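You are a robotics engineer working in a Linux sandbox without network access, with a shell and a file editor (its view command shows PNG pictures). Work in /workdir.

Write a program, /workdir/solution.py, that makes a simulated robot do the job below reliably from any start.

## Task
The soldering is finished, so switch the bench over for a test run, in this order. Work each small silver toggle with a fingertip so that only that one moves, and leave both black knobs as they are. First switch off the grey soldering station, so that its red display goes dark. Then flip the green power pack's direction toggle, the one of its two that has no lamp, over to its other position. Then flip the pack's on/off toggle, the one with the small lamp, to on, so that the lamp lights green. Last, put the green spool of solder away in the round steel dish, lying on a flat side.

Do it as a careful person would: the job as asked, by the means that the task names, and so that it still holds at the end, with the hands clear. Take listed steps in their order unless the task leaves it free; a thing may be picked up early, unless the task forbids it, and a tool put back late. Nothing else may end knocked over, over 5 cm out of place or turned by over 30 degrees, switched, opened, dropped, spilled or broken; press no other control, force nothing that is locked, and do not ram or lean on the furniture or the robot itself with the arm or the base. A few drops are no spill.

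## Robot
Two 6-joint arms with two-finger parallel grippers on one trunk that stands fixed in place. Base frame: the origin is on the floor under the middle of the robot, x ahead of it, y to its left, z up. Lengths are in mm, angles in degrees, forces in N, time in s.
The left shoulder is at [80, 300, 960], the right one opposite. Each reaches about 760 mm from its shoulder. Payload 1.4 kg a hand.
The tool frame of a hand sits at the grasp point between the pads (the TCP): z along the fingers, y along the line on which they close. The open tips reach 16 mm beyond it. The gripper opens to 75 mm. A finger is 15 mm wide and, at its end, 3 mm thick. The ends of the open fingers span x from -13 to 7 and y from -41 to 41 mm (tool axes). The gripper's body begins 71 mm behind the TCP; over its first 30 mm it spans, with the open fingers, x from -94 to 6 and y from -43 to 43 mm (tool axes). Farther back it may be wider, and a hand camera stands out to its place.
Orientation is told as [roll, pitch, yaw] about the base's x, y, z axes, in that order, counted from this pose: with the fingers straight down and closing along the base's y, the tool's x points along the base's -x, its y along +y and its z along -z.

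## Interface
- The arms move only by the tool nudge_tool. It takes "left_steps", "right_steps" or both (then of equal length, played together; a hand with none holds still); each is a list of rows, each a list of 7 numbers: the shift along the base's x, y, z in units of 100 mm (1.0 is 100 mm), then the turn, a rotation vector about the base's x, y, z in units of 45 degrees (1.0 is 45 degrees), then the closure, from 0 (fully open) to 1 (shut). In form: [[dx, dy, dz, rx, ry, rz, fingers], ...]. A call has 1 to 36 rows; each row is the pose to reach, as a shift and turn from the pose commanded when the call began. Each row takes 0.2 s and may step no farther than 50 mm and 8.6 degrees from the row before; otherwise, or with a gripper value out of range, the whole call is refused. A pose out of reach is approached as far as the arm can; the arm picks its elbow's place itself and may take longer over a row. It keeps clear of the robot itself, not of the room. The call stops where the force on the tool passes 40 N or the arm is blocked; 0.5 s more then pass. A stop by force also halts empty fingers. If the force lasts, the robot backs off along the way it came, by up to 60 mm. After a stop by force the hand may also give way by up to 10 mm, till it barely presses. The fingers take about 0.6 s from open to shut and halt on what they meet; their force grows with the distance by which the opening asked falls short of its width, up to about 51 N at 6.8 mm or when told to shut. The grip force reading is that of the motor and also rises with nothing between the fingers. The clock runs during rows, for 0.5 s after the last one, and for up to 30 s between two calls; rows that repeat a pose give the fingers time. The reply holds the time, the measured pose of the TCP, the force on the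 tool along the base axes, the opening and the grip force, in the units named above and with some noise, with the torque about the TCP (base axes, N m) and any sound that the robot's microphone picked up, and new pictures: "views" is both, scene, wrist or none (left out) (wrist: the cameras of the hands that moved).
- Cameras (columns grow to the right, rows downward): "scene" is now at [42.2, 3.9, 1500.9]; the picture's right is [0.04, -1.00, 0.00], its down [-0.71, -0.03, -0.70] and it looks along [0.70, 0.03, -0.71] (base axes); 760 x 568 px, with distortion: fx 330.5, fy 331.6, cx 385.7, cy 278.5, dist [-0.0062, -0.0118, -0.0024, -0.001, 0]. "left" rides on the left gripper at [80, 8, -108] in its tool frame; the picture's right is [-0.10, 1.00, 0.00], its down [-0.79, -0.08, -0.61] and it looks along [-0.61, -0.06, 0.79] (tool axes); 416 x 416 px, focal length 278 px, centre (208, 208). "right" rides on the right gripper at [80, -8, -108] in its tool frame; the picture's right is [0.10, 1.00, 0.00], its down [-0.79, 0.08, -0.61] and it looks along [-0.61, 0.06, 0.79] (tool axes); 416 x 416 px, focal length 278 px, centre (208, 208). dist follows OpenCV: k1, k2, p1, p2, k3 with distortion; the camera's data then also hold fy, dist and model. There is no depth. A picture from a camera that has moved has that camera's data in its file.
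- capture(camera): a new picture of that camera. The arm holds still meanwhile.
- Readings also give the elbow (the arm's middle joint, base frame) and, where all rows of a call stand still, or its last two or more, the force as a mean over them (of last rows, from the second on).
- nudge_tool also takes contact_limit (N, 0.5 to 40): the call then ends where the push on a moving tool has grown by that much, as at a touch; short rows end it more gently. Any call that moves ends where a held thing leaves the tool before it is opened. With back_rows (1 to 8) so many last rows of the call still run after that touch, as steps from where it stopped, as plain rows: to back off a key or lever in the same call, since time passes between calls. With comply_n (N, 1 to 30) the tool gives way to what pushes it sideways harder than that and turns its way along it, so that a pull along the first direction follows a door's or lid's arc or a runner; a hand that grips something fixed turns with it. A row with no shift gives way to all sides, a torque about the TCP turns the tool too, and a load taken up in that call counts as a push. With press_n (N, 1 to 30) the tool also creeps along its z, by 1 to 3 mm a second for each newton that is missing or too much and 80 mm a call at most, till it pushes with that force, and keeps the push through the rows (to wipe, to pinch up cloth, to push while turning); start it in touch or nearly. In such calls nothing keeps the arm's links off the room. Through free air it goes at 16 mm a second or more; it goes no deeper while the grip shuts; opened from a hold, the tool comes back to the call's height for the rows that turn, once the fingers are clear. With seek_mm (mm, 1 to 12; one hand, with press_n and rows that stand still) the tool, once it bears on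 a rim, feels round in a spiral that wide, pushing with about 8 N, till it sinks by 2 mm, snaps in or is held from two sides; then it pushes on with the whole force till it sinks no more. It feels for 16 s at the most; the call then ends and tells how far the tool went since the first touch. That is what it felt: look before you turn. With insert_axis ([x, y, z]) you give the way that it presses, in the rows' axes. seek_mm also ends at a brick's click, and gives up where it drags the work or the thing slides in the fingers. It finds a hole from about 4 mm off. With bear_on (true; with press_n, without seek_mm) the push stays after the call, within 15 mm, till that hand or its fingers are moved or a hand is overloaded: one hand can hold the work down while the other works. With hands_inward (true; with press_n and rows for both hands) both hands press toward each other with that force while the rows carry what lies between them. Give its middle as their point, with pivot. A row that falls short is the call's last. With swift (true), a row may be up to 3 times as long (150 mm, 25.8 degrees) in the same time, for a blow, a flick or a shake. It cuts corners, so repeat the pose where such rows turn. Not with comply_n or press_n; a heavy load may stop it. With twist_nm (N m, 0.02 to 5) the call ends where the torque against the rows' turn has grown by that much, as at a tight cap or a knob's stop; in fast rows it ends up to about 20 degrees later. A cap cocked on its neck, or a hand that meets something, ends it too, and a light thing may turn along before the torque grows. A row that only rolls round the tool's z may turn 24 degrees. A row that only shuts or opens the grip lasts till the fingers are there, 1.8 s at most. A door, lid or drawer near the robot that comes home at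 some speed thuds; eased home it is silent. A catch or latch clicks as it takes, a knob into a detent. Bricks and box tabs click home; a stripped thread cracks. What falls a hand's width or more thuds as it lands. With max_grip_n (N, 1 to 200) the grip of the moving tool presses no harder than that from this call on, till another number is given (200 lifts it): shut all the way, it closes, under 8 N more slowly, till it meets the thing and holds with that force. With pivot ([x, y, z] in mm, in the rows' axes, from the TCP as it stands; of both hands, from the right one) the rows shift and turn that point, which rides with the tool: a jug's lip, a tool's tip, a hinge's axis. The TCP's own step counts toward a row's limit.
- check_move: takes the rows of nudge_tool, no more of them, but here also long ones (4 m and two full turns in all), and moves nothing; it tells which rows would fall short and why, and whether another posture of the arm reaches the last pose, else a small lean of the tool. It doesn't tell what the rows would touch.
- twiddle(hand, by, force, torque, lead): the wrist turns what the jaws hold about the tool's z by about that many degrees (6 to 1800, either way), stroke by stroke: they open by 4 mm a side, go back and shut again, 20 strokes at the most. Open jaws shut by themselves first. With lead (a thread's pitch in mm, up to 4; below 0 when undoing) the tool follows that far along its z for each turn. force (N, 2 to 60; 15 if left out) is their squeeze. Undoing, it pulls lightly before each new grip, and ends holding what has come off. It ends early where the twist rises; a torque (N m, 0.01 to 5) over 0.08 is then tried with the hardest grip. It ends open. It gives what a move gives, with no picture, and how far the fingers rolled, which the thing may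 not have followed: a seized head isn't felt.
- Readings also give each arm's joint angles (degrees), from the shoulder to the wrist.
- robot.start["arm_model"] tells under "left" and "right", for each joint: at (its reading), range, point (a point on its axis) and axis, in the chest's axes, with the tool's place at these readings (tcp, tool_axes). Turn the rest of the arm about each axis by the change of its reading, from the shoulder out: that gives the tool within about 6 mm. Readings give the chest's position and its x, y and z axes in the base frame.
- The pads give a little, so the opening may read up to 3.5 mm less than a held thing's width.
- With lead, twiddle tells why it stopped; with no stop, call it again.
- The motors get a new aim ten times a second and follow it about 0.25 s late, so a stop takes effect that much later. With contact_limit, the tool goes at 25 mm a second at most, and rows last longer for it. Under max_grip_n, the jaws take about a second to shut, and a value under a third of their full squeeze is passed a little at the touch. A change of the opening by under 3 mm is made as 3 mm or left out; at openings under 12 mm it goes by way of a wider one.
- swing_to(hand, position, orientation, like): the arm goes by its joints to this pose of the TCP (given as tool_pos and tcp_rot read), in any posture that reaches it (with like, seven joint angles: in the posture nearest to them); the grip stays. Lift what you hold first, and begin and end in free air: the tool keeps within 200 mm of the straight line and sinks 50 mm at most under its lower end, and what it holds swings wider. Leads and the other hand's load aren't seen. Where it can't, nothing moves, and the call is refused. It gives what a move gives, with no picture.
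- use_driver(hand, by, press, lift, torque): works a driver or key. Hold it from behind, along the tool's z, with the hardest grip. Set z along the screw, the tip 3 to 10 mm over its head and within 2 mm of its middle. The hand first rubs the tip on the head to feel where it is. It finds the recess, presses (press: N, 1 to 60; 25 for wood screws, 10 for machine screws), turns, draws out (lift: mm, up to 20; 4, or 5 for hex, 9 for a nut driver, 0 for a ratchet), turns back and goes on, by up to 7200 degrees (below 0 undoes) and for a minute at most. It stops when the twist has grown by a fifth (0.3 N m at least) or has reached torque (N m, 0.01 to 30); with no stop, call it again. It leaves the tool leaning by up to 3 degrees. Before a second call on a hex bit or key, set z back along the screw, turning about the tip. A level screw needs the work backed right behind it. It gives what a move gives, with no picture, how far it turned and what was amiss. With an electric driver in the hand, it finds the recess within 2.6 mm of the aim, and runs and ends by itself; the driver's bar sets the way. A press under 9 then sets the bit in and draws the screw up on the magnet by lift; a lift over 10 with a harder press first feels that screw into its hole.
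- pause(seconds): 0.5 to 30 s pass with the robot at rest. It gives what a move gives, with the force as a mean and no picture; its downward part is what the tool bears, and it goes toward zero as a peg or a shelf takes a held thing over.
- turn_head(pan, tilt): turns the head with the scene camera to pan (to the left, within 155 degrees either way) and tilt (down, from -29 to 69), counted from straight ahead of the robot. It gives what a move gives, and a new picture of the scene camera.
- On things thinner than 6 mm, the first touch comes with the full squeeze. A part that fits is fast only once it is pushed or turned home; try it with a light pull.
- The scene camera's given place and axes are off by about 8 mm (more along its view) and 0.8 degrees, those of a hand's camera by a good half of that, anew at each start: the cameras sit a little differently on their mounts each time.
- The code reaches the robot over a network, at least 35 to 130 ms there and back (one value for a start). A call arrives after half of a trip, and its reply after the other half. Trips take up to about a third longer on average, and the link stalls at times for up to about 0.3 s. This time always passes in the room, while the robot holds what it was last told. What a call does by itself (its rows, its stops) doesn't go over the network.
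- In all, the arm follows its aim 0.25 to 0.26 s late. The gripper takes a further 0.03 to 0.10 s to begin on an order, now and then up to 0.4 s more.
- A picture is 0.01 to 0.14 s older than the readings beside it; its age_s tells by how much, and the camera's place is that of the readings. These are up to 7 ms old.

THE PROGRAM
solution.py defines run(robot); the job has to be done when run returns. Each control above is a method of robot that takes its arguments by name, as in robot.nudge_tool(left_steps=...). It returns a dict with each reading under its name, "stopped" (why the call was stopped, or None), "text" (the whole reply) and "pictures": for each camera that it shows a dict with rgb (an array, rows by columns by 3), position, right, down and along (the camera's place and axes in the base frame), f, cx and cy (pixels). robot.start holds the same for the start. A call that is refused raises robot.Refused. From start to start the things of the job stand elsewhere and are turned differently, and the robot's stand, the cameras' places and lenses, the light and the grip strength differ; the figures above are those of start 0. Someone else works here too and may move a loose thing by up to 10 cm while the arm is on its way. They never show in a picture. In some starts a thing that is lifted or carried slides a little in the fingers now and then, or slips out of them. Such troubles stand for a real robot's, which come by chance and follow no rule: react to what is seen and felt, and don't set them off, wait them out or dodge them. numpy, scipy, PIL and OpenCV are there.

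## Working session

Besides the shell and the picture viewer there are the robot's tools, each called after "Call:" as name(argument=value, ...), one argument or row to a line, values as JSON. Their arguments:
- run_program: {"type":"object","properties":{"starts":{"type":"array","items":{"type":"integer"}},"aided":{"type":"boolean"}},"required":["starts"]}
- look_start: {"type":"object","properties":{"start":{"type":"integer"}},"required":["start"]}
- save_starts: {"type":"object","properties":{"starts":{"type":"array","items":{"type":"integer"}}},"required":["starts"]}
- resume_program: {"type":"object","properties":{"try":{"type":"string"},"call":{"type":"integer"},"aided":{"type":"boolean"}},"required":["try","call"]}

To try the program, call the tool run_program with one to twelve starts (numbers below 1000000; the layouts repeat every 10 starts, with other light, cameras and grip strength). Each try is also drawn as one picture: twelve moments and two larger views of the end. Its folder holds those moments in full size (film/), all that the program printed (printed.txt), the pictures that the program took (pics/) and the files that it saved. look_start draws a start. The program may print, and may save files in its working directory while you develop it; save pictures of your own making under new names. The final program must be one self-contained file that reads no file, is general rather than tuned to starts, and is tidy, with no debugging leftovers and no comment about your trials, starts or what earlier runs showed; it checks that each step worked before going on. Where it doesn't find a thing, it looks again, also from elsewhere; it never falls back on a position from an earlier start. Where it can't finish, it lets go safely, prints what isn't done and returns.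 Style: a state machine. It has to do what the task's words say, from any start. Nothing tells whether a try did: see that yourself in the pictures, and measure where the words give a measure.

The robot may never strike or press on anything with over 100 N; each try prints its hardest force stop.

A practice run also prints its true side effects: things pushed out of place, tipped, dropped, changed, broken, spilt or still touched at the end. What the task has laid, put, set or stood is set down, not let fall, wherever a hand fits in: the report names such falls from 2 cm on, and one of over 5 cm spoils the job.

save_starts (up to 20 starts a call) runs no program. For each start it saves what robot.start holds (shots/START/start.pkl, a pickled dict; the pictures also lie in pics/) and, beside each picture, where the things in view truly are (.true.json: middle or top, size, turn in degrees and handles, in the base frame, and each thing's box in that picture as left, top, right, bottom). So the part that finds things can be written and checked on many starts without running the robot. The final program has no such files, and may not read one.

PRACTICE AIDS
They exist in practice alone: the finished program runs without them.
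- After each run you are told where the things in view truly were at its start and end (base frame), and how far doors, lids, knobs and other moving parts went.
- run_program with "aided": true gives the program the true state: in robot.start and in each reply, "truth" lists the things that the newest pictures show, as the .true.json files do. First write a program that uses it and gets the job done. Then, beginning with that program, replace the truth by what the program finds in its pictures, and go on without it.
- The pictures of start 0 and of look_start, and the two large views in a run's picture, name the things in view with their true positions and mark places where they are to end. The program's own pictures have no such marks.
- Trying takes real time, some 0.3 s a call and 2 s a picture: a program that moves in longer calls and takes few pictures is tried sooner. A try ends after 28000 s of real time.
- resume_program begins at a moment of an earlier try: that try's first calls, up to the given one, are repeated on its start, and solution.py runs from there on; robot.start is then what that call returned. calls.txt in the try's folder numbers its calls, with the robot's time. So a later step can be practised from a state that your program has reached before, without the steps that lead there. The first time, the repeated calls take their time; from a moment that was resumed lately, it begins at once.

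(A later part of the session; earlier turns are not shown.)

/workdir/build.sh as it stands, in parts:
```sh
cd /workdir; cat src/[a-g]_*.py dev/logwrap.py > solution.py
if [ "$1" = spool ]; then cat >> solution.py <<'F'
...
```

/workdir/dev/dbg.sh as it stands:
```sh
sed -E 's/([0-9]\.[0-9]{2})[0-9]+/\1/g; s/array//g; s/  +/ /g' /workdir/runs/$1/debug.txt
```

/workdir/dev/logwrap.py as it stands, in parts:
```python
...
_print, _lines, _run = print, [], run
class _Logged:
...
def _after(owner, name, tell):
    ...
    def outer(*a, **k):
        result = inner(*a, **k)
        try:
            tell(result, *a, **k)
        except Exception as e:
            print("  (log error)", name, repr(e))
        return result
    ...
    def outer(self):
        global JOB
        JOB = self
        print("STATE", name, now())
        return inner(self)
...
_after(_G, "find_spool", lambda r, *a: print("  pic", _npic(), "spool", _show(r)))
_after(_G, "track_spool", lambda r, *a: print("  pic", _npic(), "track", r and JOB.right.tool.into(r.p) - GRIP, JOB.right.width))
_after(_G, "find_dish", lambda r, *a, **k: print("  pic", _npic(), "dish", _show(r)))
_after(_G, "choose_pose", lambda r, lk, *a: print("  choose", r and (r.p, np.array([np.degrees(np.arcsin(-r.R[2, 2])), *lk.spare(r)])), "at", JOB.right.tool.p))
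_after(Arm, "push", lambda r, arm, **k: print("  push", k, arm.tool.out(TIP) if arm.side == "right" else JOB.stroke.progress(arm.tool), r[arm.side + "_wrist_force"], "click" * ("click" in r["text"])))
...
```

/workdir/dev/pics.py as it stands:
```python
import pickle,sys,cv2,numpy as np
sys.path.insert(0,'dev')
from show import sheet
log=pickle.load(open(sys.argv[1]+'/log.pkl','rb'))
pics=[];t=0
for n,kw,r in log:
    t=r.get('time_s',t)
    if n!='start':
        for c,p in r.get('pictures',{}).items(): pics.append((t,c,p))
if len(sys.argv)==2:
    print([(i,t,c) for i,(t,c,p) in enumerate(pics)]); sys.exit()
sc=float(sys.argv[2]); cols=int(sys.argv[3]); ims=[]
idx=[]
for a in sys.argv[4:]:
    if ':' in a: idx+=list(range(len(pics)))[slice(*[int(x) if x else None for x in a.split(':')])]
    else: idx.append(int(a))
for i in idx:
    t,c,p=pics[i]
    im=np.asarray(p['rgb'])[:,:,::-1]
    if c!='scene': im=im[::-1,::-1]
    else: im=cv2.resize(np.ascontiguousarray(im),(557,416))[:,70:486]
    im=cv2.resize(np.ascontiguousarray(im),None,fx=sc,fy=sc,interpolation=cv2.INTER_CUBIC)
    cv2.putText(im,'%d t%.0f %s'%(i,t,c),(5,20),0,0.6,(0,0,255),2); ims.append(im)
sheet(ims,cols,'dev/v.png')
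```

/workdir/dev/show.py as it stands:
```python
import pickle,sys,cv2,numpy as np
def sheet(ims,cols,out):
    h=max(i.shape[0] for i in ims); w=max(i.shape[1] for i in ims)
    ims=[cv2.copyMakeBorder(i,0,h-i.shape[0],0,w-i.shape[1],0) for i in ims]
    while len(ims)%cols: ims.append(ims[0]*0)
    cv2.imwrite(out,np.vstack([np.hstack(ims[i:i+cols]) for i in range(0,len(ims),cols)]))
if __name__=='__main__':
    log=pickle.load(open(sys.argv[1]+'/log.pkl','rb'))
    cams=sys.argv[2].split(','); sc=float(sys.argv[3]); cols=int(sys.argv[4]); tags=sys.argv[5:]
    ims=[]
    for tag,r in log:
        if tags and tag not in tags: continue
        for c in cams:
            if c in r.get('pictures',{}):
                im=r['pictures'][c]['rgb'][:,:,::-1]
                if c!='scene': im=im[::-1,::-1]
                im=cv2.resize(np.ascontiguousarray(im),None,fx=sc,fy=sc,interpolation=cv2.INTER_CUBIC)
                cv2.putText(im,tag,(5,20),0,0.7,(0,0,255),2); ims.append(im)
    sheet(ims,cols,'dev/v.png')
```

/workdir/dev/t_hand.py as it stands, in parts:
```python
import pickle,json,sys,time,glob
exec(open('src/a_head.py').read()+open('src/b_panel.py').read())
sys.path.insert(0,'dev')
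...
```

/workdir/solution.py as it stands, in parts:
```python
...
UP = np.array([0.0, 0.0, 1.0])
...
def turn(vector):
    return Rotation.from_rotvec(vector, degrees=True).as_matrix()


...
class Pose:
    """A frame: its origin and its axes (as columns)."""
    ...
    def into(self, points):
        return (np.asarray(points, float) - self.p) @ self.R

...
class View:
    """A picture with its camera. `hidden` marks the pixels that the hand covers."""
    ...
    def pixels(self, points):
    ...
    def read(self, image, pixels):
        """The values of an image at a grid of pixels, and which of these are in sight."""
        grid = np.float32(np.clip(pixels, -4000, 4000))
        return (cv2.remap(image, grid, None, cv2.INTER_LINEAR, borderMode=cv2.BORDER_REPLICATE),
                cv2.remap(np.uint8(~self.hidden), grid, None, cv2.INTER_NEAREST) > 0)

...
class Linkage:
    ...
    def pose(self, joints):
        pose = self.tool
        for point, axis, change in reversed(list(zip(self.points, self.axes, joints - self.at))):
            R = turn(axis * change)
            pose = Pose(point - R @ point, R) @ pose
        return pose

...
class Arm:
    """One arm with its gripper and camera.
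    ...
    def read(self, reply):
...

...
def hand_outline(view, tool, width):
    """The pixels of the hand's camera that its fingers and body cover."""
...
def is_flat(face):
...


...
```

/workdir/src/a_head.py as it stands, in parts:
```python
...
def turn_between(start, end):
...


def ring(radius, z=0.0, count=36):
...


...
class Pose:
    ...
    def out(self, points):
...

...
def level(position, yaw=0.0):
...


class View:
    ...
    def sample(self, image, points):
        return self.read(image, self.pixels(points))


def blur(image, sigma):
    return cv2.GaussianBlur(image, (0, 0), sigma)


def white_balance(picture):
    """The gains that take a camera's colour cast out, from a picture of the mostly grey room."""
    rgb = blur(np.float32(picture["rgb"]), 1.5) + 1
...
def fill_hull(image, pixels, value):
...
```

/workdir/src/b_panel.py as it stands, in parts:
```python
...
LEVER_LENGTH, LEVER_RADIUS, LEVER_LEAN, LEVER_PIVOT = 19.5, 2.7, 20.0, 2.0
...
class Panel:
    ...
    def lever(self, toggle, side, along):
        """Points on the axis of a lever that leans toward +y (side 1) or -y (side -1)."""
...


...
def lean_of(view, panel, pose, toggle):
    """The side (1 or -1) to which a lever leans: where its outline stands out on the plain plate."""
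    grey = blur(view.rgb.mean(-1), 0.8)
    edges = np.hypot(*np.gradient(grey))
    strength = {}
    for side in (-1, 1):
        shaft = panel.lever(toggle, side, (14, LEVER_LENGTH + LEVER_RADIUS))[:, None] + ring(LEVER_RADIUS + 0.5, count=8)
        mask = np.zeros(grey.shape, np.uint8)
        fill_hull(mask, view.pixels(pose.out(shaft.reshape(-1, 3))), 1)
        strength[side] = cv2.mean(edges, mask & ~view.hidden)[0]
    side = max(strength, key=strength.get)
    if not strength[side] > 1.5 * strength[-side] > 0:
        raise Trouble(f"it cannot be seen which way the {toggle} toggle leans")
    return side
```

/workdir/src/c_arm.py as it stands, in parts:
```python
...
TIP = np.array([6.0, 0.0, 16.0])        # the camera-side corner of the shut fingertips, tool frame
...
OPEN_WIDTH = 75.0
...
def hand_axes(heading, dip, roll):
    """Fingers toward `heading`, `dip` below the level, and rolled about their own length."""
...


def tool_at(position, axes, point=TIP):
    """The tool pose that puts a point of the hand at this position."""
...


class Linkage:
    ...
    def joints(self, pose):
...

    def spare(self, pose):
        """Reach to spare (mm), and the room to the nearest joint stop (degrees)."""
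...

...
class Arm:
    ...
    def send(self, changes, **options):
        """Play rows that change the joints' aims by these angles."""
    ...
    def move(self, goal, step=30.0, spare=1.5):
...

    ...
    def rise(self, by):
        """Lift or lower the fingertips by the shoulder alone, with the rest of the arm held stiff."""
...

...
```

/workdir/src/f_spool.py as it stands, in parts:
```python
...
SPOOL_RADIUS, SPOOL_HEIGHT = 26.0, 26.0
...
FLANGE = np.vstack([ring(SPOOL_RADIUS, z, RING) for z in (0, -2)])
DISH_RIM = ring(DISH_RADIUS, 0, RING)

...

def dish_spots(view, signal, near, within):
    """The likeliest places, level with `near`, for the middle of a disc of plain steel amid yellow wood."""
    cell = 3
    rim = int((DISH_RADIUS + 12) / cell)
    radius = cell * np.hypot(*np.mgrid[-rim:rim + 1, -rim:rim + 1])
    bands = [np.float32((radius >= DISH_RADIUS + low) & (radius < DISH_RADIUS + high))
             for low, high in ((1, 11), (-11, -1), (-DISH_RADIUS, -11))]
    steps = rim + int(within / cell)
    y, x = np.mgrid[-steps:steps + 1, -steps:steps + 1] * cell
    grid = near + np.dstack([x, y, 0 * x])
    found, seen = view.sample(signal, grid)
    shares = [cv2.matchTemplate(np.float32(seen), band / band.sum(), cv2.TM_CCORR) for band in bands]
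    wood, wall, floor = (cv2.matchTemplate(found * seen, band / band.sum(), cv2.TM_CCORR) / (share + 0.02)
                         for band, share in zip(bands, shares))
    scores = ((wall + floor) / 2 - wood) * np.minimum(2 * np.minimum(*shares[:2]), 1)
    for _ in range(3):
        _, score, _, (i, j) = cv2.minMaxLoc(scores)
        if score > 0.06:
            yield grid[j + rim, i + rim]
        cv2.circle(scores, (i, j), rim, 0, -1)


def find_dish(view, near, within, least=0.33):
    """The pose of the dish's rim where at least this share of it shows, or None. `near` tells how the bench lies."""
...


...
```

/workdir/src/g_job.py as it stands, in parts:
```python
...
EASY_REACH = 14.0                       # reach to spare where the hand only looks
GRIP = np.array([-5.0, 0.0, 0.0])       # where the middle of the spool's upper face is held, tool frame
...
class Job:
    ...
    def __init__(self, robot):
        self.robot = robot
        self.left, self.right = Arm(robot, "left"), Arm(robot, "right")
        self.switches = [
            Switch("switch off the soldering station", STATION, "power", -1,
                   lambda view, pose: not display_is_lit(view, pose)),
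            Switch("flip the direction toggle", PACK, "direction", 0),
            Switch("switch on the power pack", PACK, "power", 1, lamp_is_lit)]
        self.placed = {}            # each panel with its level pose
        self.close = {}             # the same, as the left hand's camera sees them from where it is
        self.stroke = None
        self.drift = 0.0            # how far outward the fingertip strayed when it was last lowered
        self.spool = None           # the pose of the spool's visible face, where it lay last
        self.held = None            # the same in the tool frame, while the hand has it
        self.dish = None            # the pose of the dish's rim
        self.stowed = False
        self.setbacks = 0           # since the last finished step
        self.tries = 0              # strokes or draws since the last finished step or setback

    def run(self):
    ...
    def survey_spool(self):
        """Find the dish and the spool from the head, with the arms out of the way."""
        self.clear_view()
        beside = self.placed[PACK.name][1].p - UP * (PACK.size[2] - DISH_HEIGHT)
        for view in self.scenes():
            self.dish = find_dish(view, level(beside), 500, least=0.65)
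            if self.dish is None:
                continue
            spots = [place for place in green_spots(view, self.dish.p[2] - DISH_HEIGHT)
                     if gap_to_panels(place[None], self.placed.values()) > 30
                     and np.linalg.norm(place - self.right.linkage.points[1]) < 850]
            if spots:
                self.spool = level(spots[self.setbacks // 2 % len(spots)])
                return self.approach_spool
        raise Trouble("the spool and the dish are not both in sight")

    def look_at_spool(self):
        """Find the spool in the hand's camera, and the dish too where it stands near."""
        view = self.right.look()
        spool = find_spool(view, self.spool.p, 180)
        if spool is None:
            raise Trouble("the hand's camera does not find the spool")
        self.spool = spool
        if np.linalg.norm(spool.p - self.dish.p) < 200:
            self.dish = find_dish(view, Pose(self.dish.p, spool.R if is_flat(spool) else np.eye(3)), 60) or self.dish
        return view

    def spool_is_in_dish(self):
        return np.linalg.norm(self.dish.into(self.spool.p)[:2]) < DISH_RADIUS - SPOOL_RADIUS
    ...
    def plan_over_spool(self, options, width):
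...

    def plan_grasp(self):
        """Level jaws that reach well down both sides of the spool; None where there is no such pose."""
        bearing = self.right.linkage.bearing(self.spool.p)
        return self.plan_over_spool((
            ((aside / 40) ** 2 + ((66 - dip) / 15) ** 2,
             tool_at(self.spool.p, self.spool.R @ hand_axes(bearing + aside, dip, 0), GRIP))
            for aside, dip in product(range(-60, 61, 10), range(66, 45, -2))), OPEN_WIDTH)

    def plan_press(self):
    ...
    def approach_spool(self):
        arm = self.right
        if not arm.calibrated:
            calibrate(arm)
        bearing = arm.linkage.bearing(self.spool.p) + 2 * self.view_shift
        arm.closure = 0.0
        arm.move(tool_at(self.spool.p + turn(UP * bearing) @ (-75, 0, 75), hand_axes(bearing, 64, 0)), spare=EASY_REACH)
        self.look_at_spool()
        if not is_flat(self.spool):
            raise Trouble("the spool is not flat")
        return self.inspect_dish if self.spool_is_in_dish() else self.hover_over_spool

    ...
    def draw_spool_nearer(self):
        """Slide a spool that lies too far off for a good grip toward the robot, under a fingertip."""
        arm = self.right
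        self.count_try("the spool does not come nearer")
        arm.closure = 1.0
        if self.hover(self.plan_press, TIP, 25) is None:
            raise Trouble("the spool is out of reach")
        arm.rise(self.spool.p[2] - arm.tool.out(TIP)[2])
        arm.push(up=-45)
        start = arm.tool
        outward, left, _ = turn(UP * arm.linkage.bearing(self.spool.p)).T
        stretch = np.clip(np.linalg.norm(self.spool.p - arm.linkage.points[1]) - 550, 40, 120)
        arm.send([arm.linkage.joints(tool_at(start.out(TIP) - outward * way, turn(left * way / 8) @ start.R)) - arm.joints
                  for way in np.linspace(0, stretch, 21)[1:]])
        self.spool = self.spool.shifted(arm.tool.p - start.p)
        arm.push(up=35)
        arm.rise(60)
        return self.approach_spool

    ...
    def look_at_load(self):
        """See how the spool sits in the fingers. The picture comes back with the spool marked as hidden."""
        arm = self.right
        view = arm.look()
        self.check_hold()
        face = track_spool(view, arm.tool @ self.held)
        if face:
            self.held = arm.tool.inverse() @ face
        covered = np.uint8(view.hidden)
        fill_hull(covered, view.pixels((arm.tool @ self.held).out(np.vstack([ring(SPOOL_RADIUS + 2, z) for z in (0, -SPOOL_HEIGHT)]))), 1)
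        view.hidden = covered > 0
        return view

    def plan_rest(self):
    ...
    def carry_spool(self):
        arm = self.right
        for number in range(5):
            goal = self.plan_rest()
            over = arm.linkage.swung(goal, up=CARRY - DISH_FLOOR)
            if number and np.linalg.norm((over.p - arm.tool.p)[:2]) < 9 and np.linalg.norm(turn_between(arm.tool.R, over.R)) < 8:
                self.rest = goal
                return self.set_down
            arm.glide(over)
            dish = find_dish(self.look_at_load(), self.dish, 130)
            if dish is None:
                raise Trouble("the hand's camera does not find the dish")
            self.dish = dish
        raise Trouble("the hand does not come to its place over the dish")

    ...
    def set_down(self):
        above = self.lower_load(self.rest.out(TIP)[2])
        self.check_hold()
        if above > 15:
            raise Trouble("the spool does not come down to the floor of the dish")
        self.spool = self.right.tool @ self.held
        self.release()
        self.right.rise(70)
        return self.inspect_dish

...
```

View /workdir/dev/v.png

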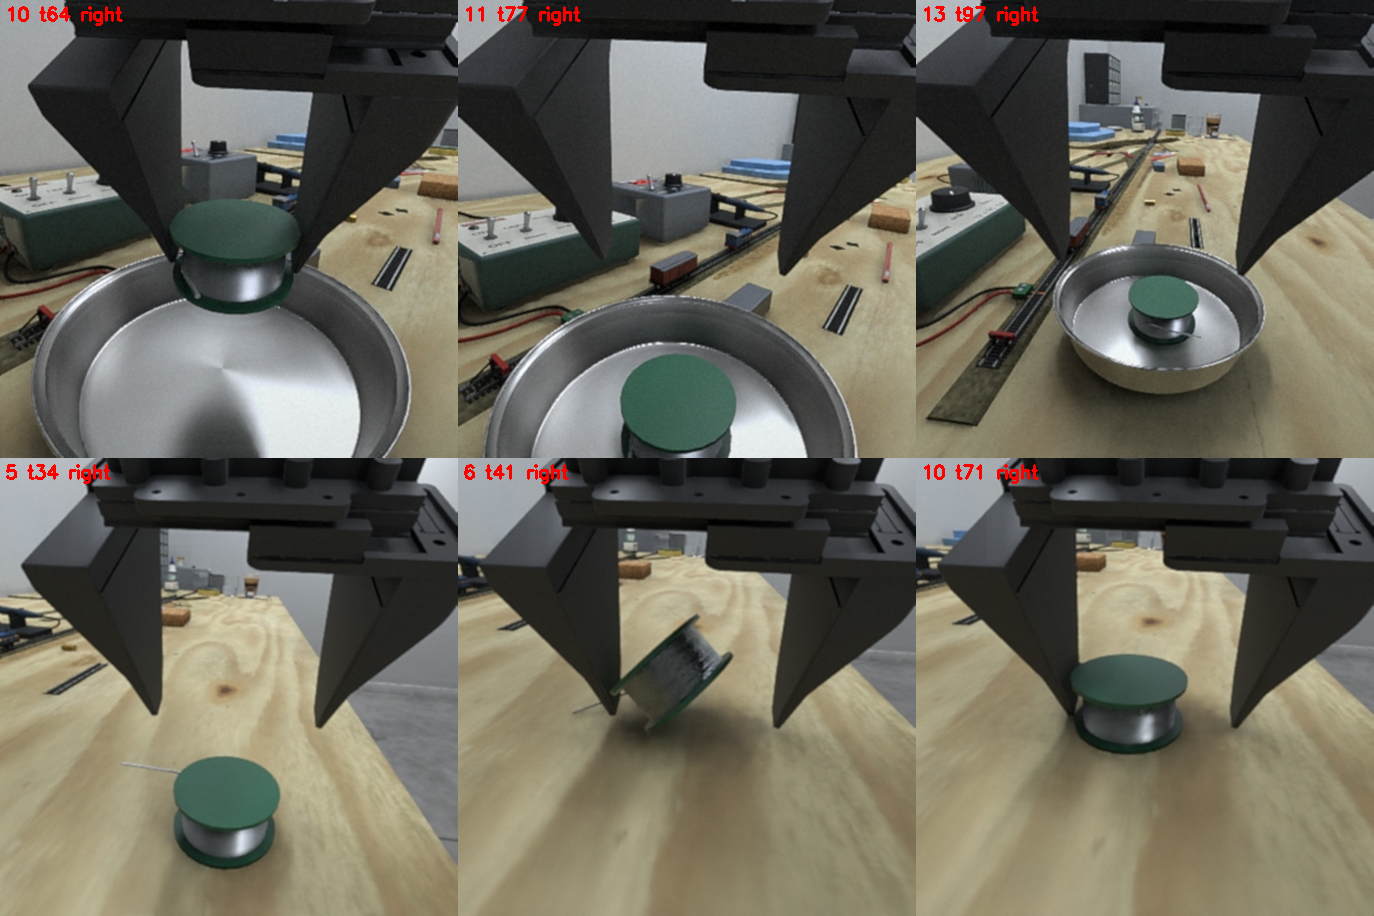

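```bash
cd /workdir && cat > dev/hand_views.py <<'E'
import sys,pickle,glob,re,numpy as np
sys.path.insert(0,'.'); sys.path.insert(0,'dev')
import solution as S
from solution import *
class R: pass
def spool_views(pattern):
    """(run, pic index, view, arm tool, spool pose) for every logged find_spool"""
    for run in sorted(sum([glob.glob('runs/'+g) for g in pattern],[])):
        try: log=pickle.load(open(run+'/log.pkl','rb')); dbg=open(run+'/debug.txt').read()
        except Exception: continue
        found={int(m[0]):np.array([float(x) for x in re.findall(r'-?\d+\.?\d*',m[1])]) for m in re.findall(r'pic (\d+) spool (\(.*)',dbg)}
        rob=R(); rob.start=log[0][2]; arm=Arm(rob,'right'); k=-1
        for n,kw,r in log[1:]:
            if n=='note':
                a=r['note']
                if a[0]=='mount' and a[1]=='right': arm.mount=Pose(a[2],a[3])
                continue
            if 'right_tool_pos' in r and n!='capture': arm.read(r)
            for c,p in r.get('pictures',{}).items():
                k+=1
                if c=='right' and k in found:
                    v=View(p,arm.balance,arm.tool@arm.mount); v.hidden=hand_outline(v,arm.tool,arm.width)
                    f=found[k]
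                    yield run[5:],k,v,arm.tool,Pose(f[:3],turn(f[3:6]))
E
cat > dev/t_tail.py <<'E'
from hand_views import *
from show import sheet
ims=[]
for run,k,v,tool,sp in spool_views(sys.argv[1:]):
    if not is_flat(sp) or sp.p[2]>900: continue
    c=v.pixels(sp.p-UP*8); sc=v.focal[0]/v.pose.into(sp.p)[2]
    if sc<1.55: continue
    M=np.float32([[-2.2/sc,0,150+c[0]*2.2/sc],[0,-2.2/sc,130+c[1]*2.2/sc]])
    im=cv2.warpAffine(np.uint8(np.clip(v.rgb[...,::-1],0,255)),M,(300,240),flags=cv2.INTER_CUBIC)
    cv2.putText(im,'%s %d'%(run,k),(3,14),0,0.45,(0,0,255),1); ims.append(im)
sheet(ims[:25],5,'dev/v.png')
E
python3 dev/t_tail.py '02*' '019*1' '016*'
```

```text
(no output)
```

View /workdir/dev/v.png

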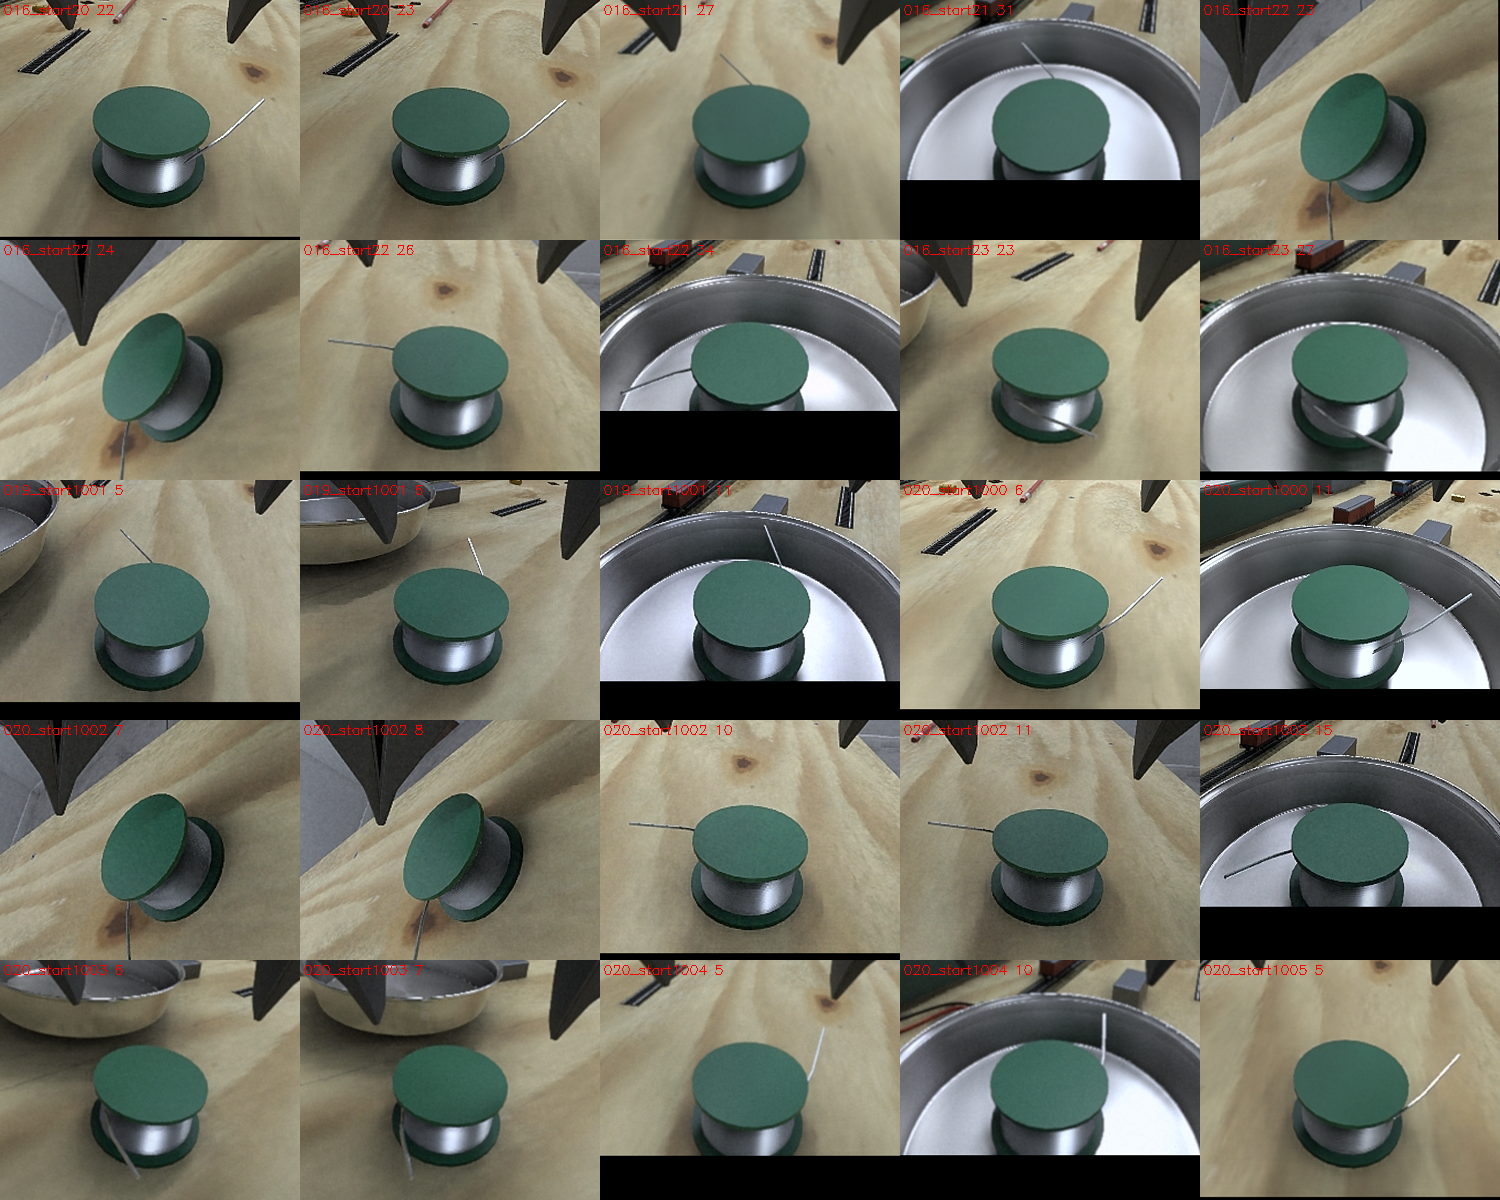

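```bash
cd /workdir && python3 dev/pics.py runs/020_start1002 1.1 3 11 12 13; cp dev/v.png dev/v1.png; python3 dev/pics.py runs/020_start1008 1.1 3 9 10 11; cp dev/v.png dev/v2.png; python3 dev/pics.py runs/020_start1006 1.1 3 8 9 10;  python3 -c "
import cv2,numpy as np
a=cv2.imread('dev/v1.png');c=cv2.imread('dev/v2.png');b=cv2.imread('dev/v.png');cv2.imwrite('dev/v.png',np.vstack([a[:380],c[:380],b[:380]]))"; sh dev/dbg.sh 020_start1006 | sed -n 8,28p
```

```text
STATE approach_spool 18.9
 mount [ 85.3 -5.7 -111.3]
 pic 5 spool (([ 690.7, -344.4, 870.5]), ([-1.5, -0.3, 1.7]))
STATE hover_over_spool 34.2
 choose (([ 686.9, -344.4, 867.3]), ([49.6, 15.8, 40.2])) at [ 595.2 -322.2 980.7]
 pic 6 spool (([ 694.5, -337.7, 871.9]), ([-0.5, -0.6, -0.8]))
 choose (([ 690.7, -337.5, 868.7]), ([49.4, 13.1, 37.7])) at [ 692.8 -344.4 925.4]
 pic 7 spool (([ 694.6, -334.9, 871.9]), ([-0.5, -0.4, -1.4]))
 choose (([ 690.8, -334.6, 868.6]), ([49.6, 12.2, 36.7])) at [ 696.2 -340.2 916.6]
 pic 8 spool (([ 693.8, -335. , 872.3]), ([-0.7, -0.3, -2.4]))
 choose (([ 690. , -334.7, 869.1]), ([49.6, 12.7, 37.3])) at [ 695.5 -333.4 910.8]
STATE grip_spool 44.7
 pic 9 track [ 5.7 -11.5 -1.8] 75.1
 grip 0 49.2
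 pic 10 track [ 6.9 -0.2 -4.7] 49.2
STATE carry_spool 58.9
 choose (([ 535.2, -148.2, 884.4]), ([ 48.2, 140.4, 74.7])) at [ 692.7 -333.6 930.5]
 pic 11 track [10.1 1.1 -8.8] 49.2
 pic 11 dish (([ 541. , -150.9, 892.8]), ([ 0.2, -0.7, -2.9]))
 choose (([ 550.7, -149.6, 887.7]), ([ 47.2, 129.8, 76.8])) at [ 539.7 -146.3 934.1]
 pic 12 track [ 9.3 0.4 -7.7] 49.2
```

View /workdir/dev/v.png

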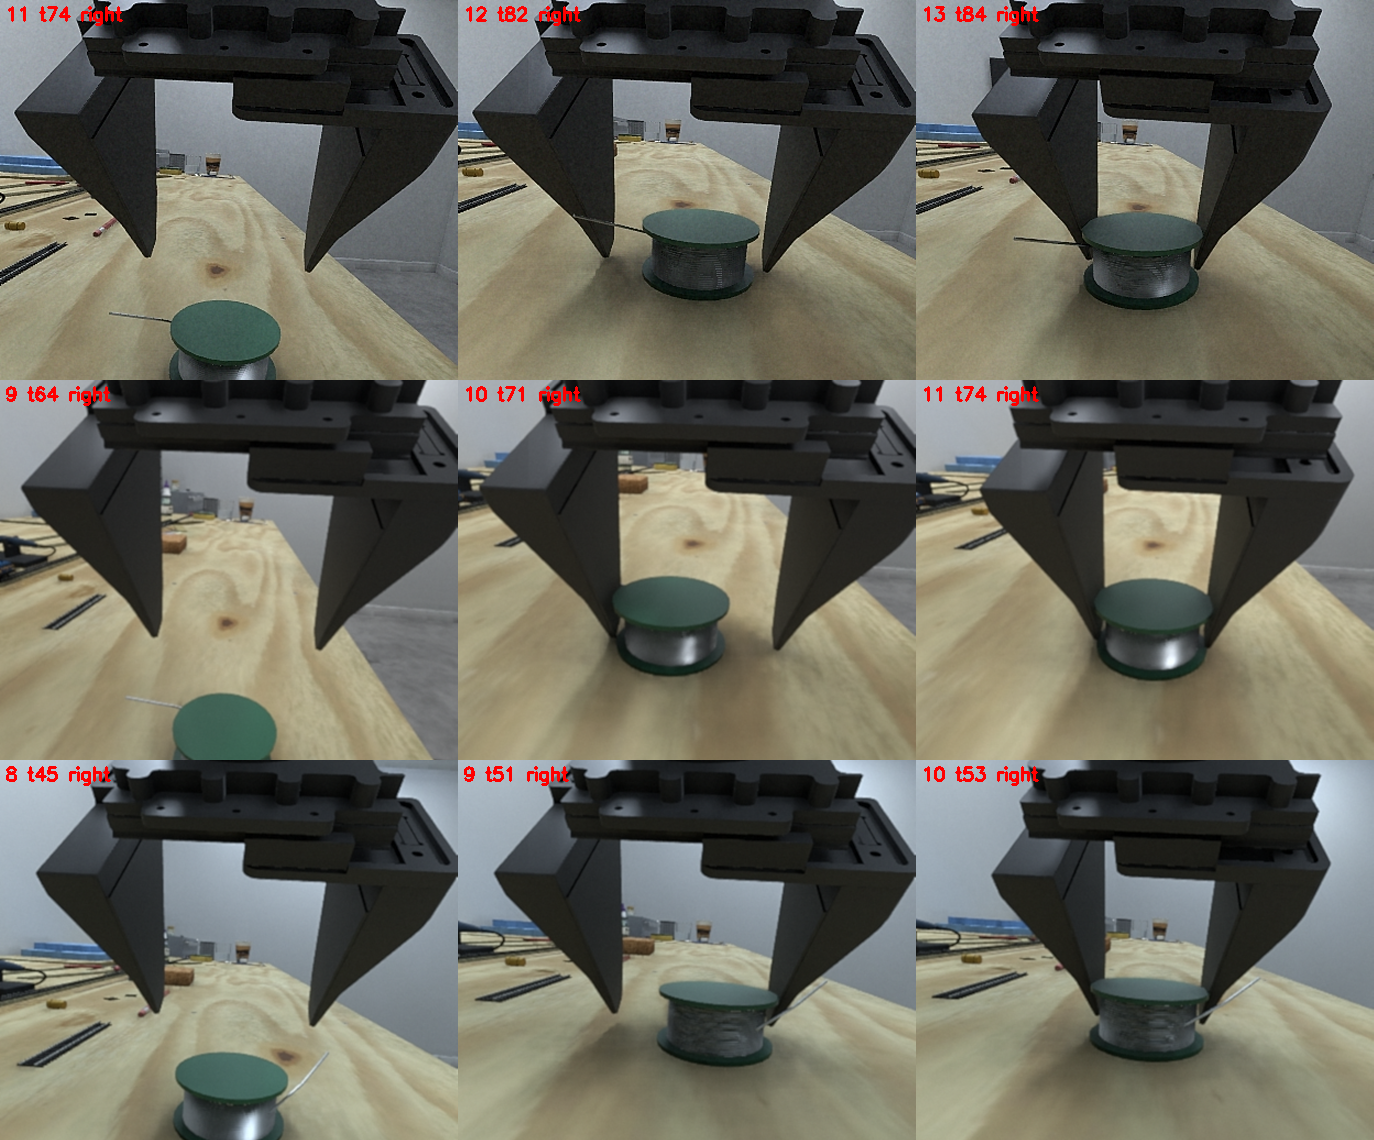

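```bash
cd /workdir && cat > dev/t_tail2.py <<'E'
from hand_views import *
from scipy.optimize import differential_evolution
data=[(run,k,v,sp) for run,k,v,tool,sp in spool_views(['02*','019*1','016*']) if is_flat(sp) and sp.p[2]<880 and v.focal[0]/v.pose.into(sp.p)[2]>1.5]
print=S._print
print(len(data))
ang=np.radians(np.arange(0,360,1.0))
def prep(v,sp):
    cover=np.uint8(v.hidden); fill_hull(cover,v.pixels(sp.out(np.vstack([ring(27,z) for z in (0,-26)]))),1)
    v=copy(v); v.hidden=cover>0; return v,blur(v.rgb,0.5)
P=[prep(v,sp)+(sp,) for _,_,v,sp in data]
def scores(v,img,sp,g):
    a,b=np.array([28,0,g[0]]),np.array([g[1],g[2],g[3]])
    line=np.linspace(a,b,16)
    pts=np.stack([line@turn(UP*np.degrees(t)).T for t in ang]) if False else np.stack([np.outer(np.cos(ang),line[:,0])-np.outer(np.sin(ang),line[:,1]),np.outer(np.sin(ang),line[:,0])+np.outer(np.cos(ang),line[:,1]),np.tile(line[:,2],(len(ang),1))],-1)
    px=v.pixels(sp.out(pts)); d=px[:,-1]-px[:,0]; n=d[:,::-1]*(1,-1)/np.linalg.norm(d,axis=1)[:,None]*3.5
    c,s=v.read(img,px); l,s1=v.read(img,px+n[:,None]); r,s2=v.read(img,px-n[:,None])
    rid=np.sqrt(np.maximum(((c-l)*(c-r)).sum(-1),0))*(s&s1&s2)
    return np.sqrt(rid).mean(1)
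f=lambda g:-np.mean([scores(*p,g).max() for p in P[::2]])
r=differential_evolution(f,[(-14,-2),(45,52),(-15,20),(-12,6)],maxiter=12,popsize=8,seed=0,tol=1e-3,polish=False)
print(r.x,r.fun)
for (run,k,_,_),p in zip(data,P):
    s=scores(*p,r.x); i=s.argmax(); far=np.abs((np.arange(360)-i+180)%360-180)>15
    print(run,k,i,round(s[i],2),round(s[far].max(),2))
E
python3 dev/t_tail2.py
```

```text
24
[-4.8 46.3 20.   5.2] -6.089025974273682
016_start21 27 3 4.87 1.4
016_start22 23 71 5.24 2.34
016_start22 24 69 5.61 2.51
016_start22 26 72 7.14 1.56
016_start22 34 116 11.3 1.89
016_start23 22 131 1.29 1.24
016_start23 23 125 1.22 1.15
016_start23 27 85 2.23 1.92
019_start1001 5 11 6.26 1.59
019_start1001 6 9 6.39 1.71
020_start1002 7 67 4.86 2.34
020_start1002 8 69 5.79 2.06
020_start1002 10 69 8.88 1.68
020_start1002 11 71 8.61 2.04
020_start1002 15 113 13.36 2.17
020_start1003 6 293 1.93 1.47
020_start1003 7 290 2.07 1.72
020_start1004 5 294 4.2 1.3
020_start1006 6 260 5.72 1.55
020_start1006 7 260 5.52 1.49
020_start1006 8 261 4.39 1.64
020_start1007 6 336 5.14 1.32
020_start1008 5 64 4.53 1.81
020_start1008 9 54 4.31 2.01
```

```bash
cd /workdir && sed -i 's/\[(-14,-2),(45,52),(-15,20),(-12,6)\],maxiter=12/[(-14,0),(36,52),(5,40),(-6,12)],maxiter=30/; s/sp.p\[2\]<880/sp.p[2]<900/' dev/t_tail2.py && python3 dev/t_tail2.py
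```

```text
36
[-4.5 40.7 20.8  7.9] -7.593362808227539
016_start20 22 246 9.49 1.39
016_start20 23 248 8.02 1.25
016_start21 27 1 5.15 1.23
016_start21 31 12 5.08 1.25
016_start22 23 68 5.43 2.32
016_start22 24 69 6.15 2.55
016_start22 26 74 7.01 1.31
016_start22 34 116 10.15 2.13
016_start23 22 102 1.28 1.22
016_start23 23 285 1.28 1.17
016_start23 27 84 2.39 2.06
019_start1001 5 10 7.4 1.67
019_start1001 6 6 9.03 1.78
019_start1001 11 341 11.02 2.41
020_start1000 6 248 8.1 1.22
020_start1000 11 254 6.93 2.45
020_start1002 7 66 6.09 2.36
020_start1002 8 71 4.75 2.07
020_start1002 10 71 9.26 1.66
020_start1002 11 74 8.21 1.62
020_start1002 15 113 13.81 2.45
020_start1003 6 70 1.66 1.61
020_start1003 7 280 2.02 1.73
020_start1004 5 287 7.25 1.26
020_start1004 10 321 12.05 2.18
020_start1005 5 248 10.5 1.14
020_start1005 10 273 9.77 2.4
020_start1006 6 251 8.39 1.53
020_start1006 7 252 8.23 1.43
020_start1006 8 253 6.99 1.45
020_start1006 13 252 11.02 2.65
020_start1007 6 332 6.28 1.34
020_start1007 10 342 12.18 2.53
020_start1008 5 62 4.21 1.58
020_start1008 9 54 4.36 1.81
020_start1008 14 74 6.5 1.93
```

```bash
cd /workdir && python3 - <<'E'
def sub(path,*pairs):
    s=open(path).read()
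    for a,b in pairs:
        assert s.count(a)==1,(path,a,s.count(a))
        s=s.replace(a,b)
    open(path,'w').write(s)
sub('src/a_head.py',('''        return self.read(image, self.pixels(points))
''','''        return self.read(image, self.pixels(points))

    def hiding(self, points):
        """The same view, with all that lies behind the hull of these points hidden too."""
        covered, view = np.uint8(self.hidden), copy(self)
        fill_hull(covered, self.pixels(points), 1)
        view.hidden = covered > 0
        return view
'''))
sub('src/b_panel.py',('''        shaft = panel.lever(toggle, side, (14, LEVER_LENGTH + LEVER_RADIUS))[:, None] + ring(LEVER_RADIUS + 0.5, count=8)
''','''        axis = panel.lever(toggle, side, (14, LEVER_LENGTH + LEVER_RADIUS))
        shaft = axis[:, None] + ring(LEVER_RADIUS + 0.5, count=8)
'''))
sub('src/f_spool.py',('''DISH_RIM = ''','''SPOOL_HULL = np.vstack([ring(SPOOL_RADIUS + 1.5, z) for z in (0, -SPOOL_HEIGHT)])
TAIL = np.linspace((28, 0, -4.5), (41, 21, 8), 16)      # the stiff end of the wire that sticks out
DISH_RIM = '''),
('''def dish_spots(''','''def find_tail(view, face):
    """The bearing in which the wire's end sticks out from a flat spool, seen as a thin line; or None."""
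    view, image = view.hiding(face.out(SPOOL_HULL)), blur(view.rgb, 0.5)
    lines = view.pixels(face.out([TAIL @ turn(UP * yaw).T for yaw in range(360)]))
    across = (lines[:, -1:] - lines[:, :1])[..., ::-1] * (1, -1)
    across *= 3.5 / np.linalg.norm(across, axis=-1, keepdims=True)
    (left, middle, right), seen = zip(*(view.read(image, lines + side * across) for side in (-1, 0, 1)))
    contrast = np.maximum(np.sum((middle - left) * (middle - right), -1), 0) * np.all(seen, 0)
    scores = np.mean(contrast ** 0.25, 1)
    x, y, _ = face.R @ turn(UP * scores.argmax()) @ TAIL[-4]
    return np.degrees(np.arctan2(y, x)) if scores.max() > max(3.0, 2.5 * np.median(scores)) else None


def dish_spots('''))
sub('src/g_job.py',
('''        self.held = None            # the same in the tool frame, while the hand has it
        self.dish = None            # the pose of the dish's rim
''','''        self.held = None            # the same in the tool frame, while the hand has it
        self.tail = None            # the bearing of the wire's end from the spool
        self.dish = None            # the pose of the dish's rim
        self.grasp = None           # the tool's pose for taking the spool
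        self.rest = None            # the same for setting it down
'''),
('''                self.spool = level(spots[self.setbacks // 2 % len(spots)])
''','''                self.spool, self.tail = level(spots[self.setbacks // 2 % len(spots)]), None
'''),
('''        self.spool = spool
        if np.linalg.norm(spool.p - self.dish.p) < 200:
            self.dish = find_dish(view, Pose(self.dish.p, spool.R if is_flat(spool) else np.eye(3)), 60) or self.dish
        return view
''','''        self.spool = spool
        if is_flat(spool):
            self.tail = find_tail(view, spool) or self.tail
        if np.linalg.norm(spool.p - self.dish.p) < 200:
            self.dish = find_dish(view, Pose(self.dish.p, spool.R if is_flat(spool) else np.eye(3)), 60) or self.dish
'''),
('''        """Level jaws that reach well down both sides of the spool; None where there is no such pose."""
        bearing = self.right.linkage.bearing(self.spool.p)
        return self.plan_over_spool((
            ((aside / 40) ** 2 + ((66 - dip) / 15) ** 2,
             tool_at(self.spool.p, self.spool.R @ hand_axes(bearing + aside, dip, 0), GRIP))
            for aside, dip in product(range(-60, 61, 10), range(66, 45, -2))), OPEN_WIDTH)
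''','''        """Level jaws that reach well down both sides of the spool and miss its tail; None where they cannot."""
        bearing = self.right.linkage.bearing(self.spool.p)

        def penalty(aside, dip):
            from_jaws = 90 if self.tail is None else (self.tail - bearing - aside) % 180 - 90
            return (((aside - 3 * self.view_shift) / 40) ** 2 + ((66 - dip) / 15) ** 2
                    + 8 * np.exp(-(from_jaws / 30) ** 4))

        return self.plan_over_spool((
            (penalty(aside, dip), tool_at(self.spool.p, self.spool.R @ hand_axes(bearing + aside, dip, 0), GRIP))
            for aside, dip in product(range(-60, 61, 5), range(66, 45, -2))), OPEN_WIDTH)
'''),
('''        arm.move(tool_at(self.spool.p + turn(UP * bearing) @ (-75, 0, 75), hand_axes(bearing, 64, 0)), spare=EASY_REACH)
''','''        place = self.spool.p + turn(UP * bearing) @ (-75, 0, 75)
        arm.move(tool_at(place, hand_axes(bearing, 64, 0)), spare=EASY_REACH)
'''),
('''        arm.send([arm.linkage.joints(tool_at(start.out(TIP) - outward * way, turn(left * way / 8) @ start.R)) - arm.joints
                  for way in np.linspace(0, stretch, 21)[1:]])
''','''        track = [tool_at(start.out(TIP) - outward * way, turn(left * way / 8) @ start.R)
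                 for way in np.linspace(0, stretch, 21)[1:]]
        arm.send([arm.linkage.joints(pose) - arm.joints for pose in track])
'''),
('''        covered = np.uint8(view.hidden)
        fill_hull(covered, view.pixels((arm.tool @ self.held).out(np.vstack([ring(SPOOL_RADIUS + 2, z) for z in (0, -SPOOL_HEIGHT)]))), 1)
        view.hidden = covered > 0
        return view
''','''        return view.hiding((arm.tool @ self.held).out(SPOOL_HULL))
'''),
('''            if number and np.linalg.norm((over.p - arm.tool.p)[:2]) < 9 and np.linalg.norm(turn_between(arm.tool.R, over.R)) < 8:
''','''            if (number and np.linalg.norm((over.p - arm.tool.p)[:2]) < 9
                    and np.linalg.norm(turn_between(arm.tool.R, over.R)) < 8):
'''),
('''        self.right.rise(70)
''','''        self.right.rise(45)
'''))
sub('dev/logwrap.py',('_after(_G, "track_spool"','_after(_G, "find_tail", lambda r, *a: print("  tail", r))\n_after(_G, "track_spool"'),
('lk.spare(r)]))','lk.spare(r), np.degrees(np.arctan2(r.R[1, 2], r.R[0, 2]))]))'))
E
sh build.sh spool; cat > dev/t_tail3.py <<'E'
from hand_views import *
out={}
for run,k,v,tool,sp in spool_views(['02*','019*1','016*','015*','014*']):
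    if is_flat(sp) and sp.p[2]<900:
        t=find_tail(v,sp); out.setdefault(run,[]).append('%d:%s(%.1f)'%(k,t and int(t),v.focal[0]/v.pose.into(sp.p)[2]))
for r in out: S._print(r,*out[r])
E
python3 dev/t_tail3.py; awk 'length>120{print FILENAME": "FNR}' src/*.py
```

```text
016_start20 21:-87(1.1) 22:-88(2.0) 23:-89(2.0)
016_start21 25:35(1.0) 26:27(1.3) 27:26(2.0) 31:39(2.0)
016_start22 22:99(1.3) 23:91(1.8) 24:93(1.9) 25:90(1.2) 26:94(1.9) 34:137(2.0)
016_start23 21:None(1.0) 22:None(1.5) 23:None(1.8) 27:None(1.7)
019_start1001 4:35(1.1) 5:34(2.0) 6:32(2.0) 11:8(2.0)
020_start1000 5:-87(1.0) 6:-88(2.0) 11:-82(2.1)
020_start1002 6:96(1.1) 7:91(1.8) 8:96(1.9) 9:91(1.2) 10:93(1.8) 11:94(1.9) 15:140(2.0)
020_start1003 5:None(1.1) 6:None(2.0) 7:None(2.0) 13:None(1.2) 14:None(1.2)
020_start1004 4:-51(1.0) 5:-51(2.2) 10:-15(2.1)
020_start1005 4:-89(1.1) 5:-86(1.8) 10:-64(1.9)
020_start1006 5:-83(1.0) 6:-86(1.9) 7:-85(1.9) 8:-85(1.9) 13:-76(2.1)
020_start1007 5:-6(1.1) 6:-6(2.0) 10:10(2.0)
020_start1008 4:89(1.0) 5:88(1.8) 8:84(1.0) 9:82(1.8) 14:100(1.8)
```

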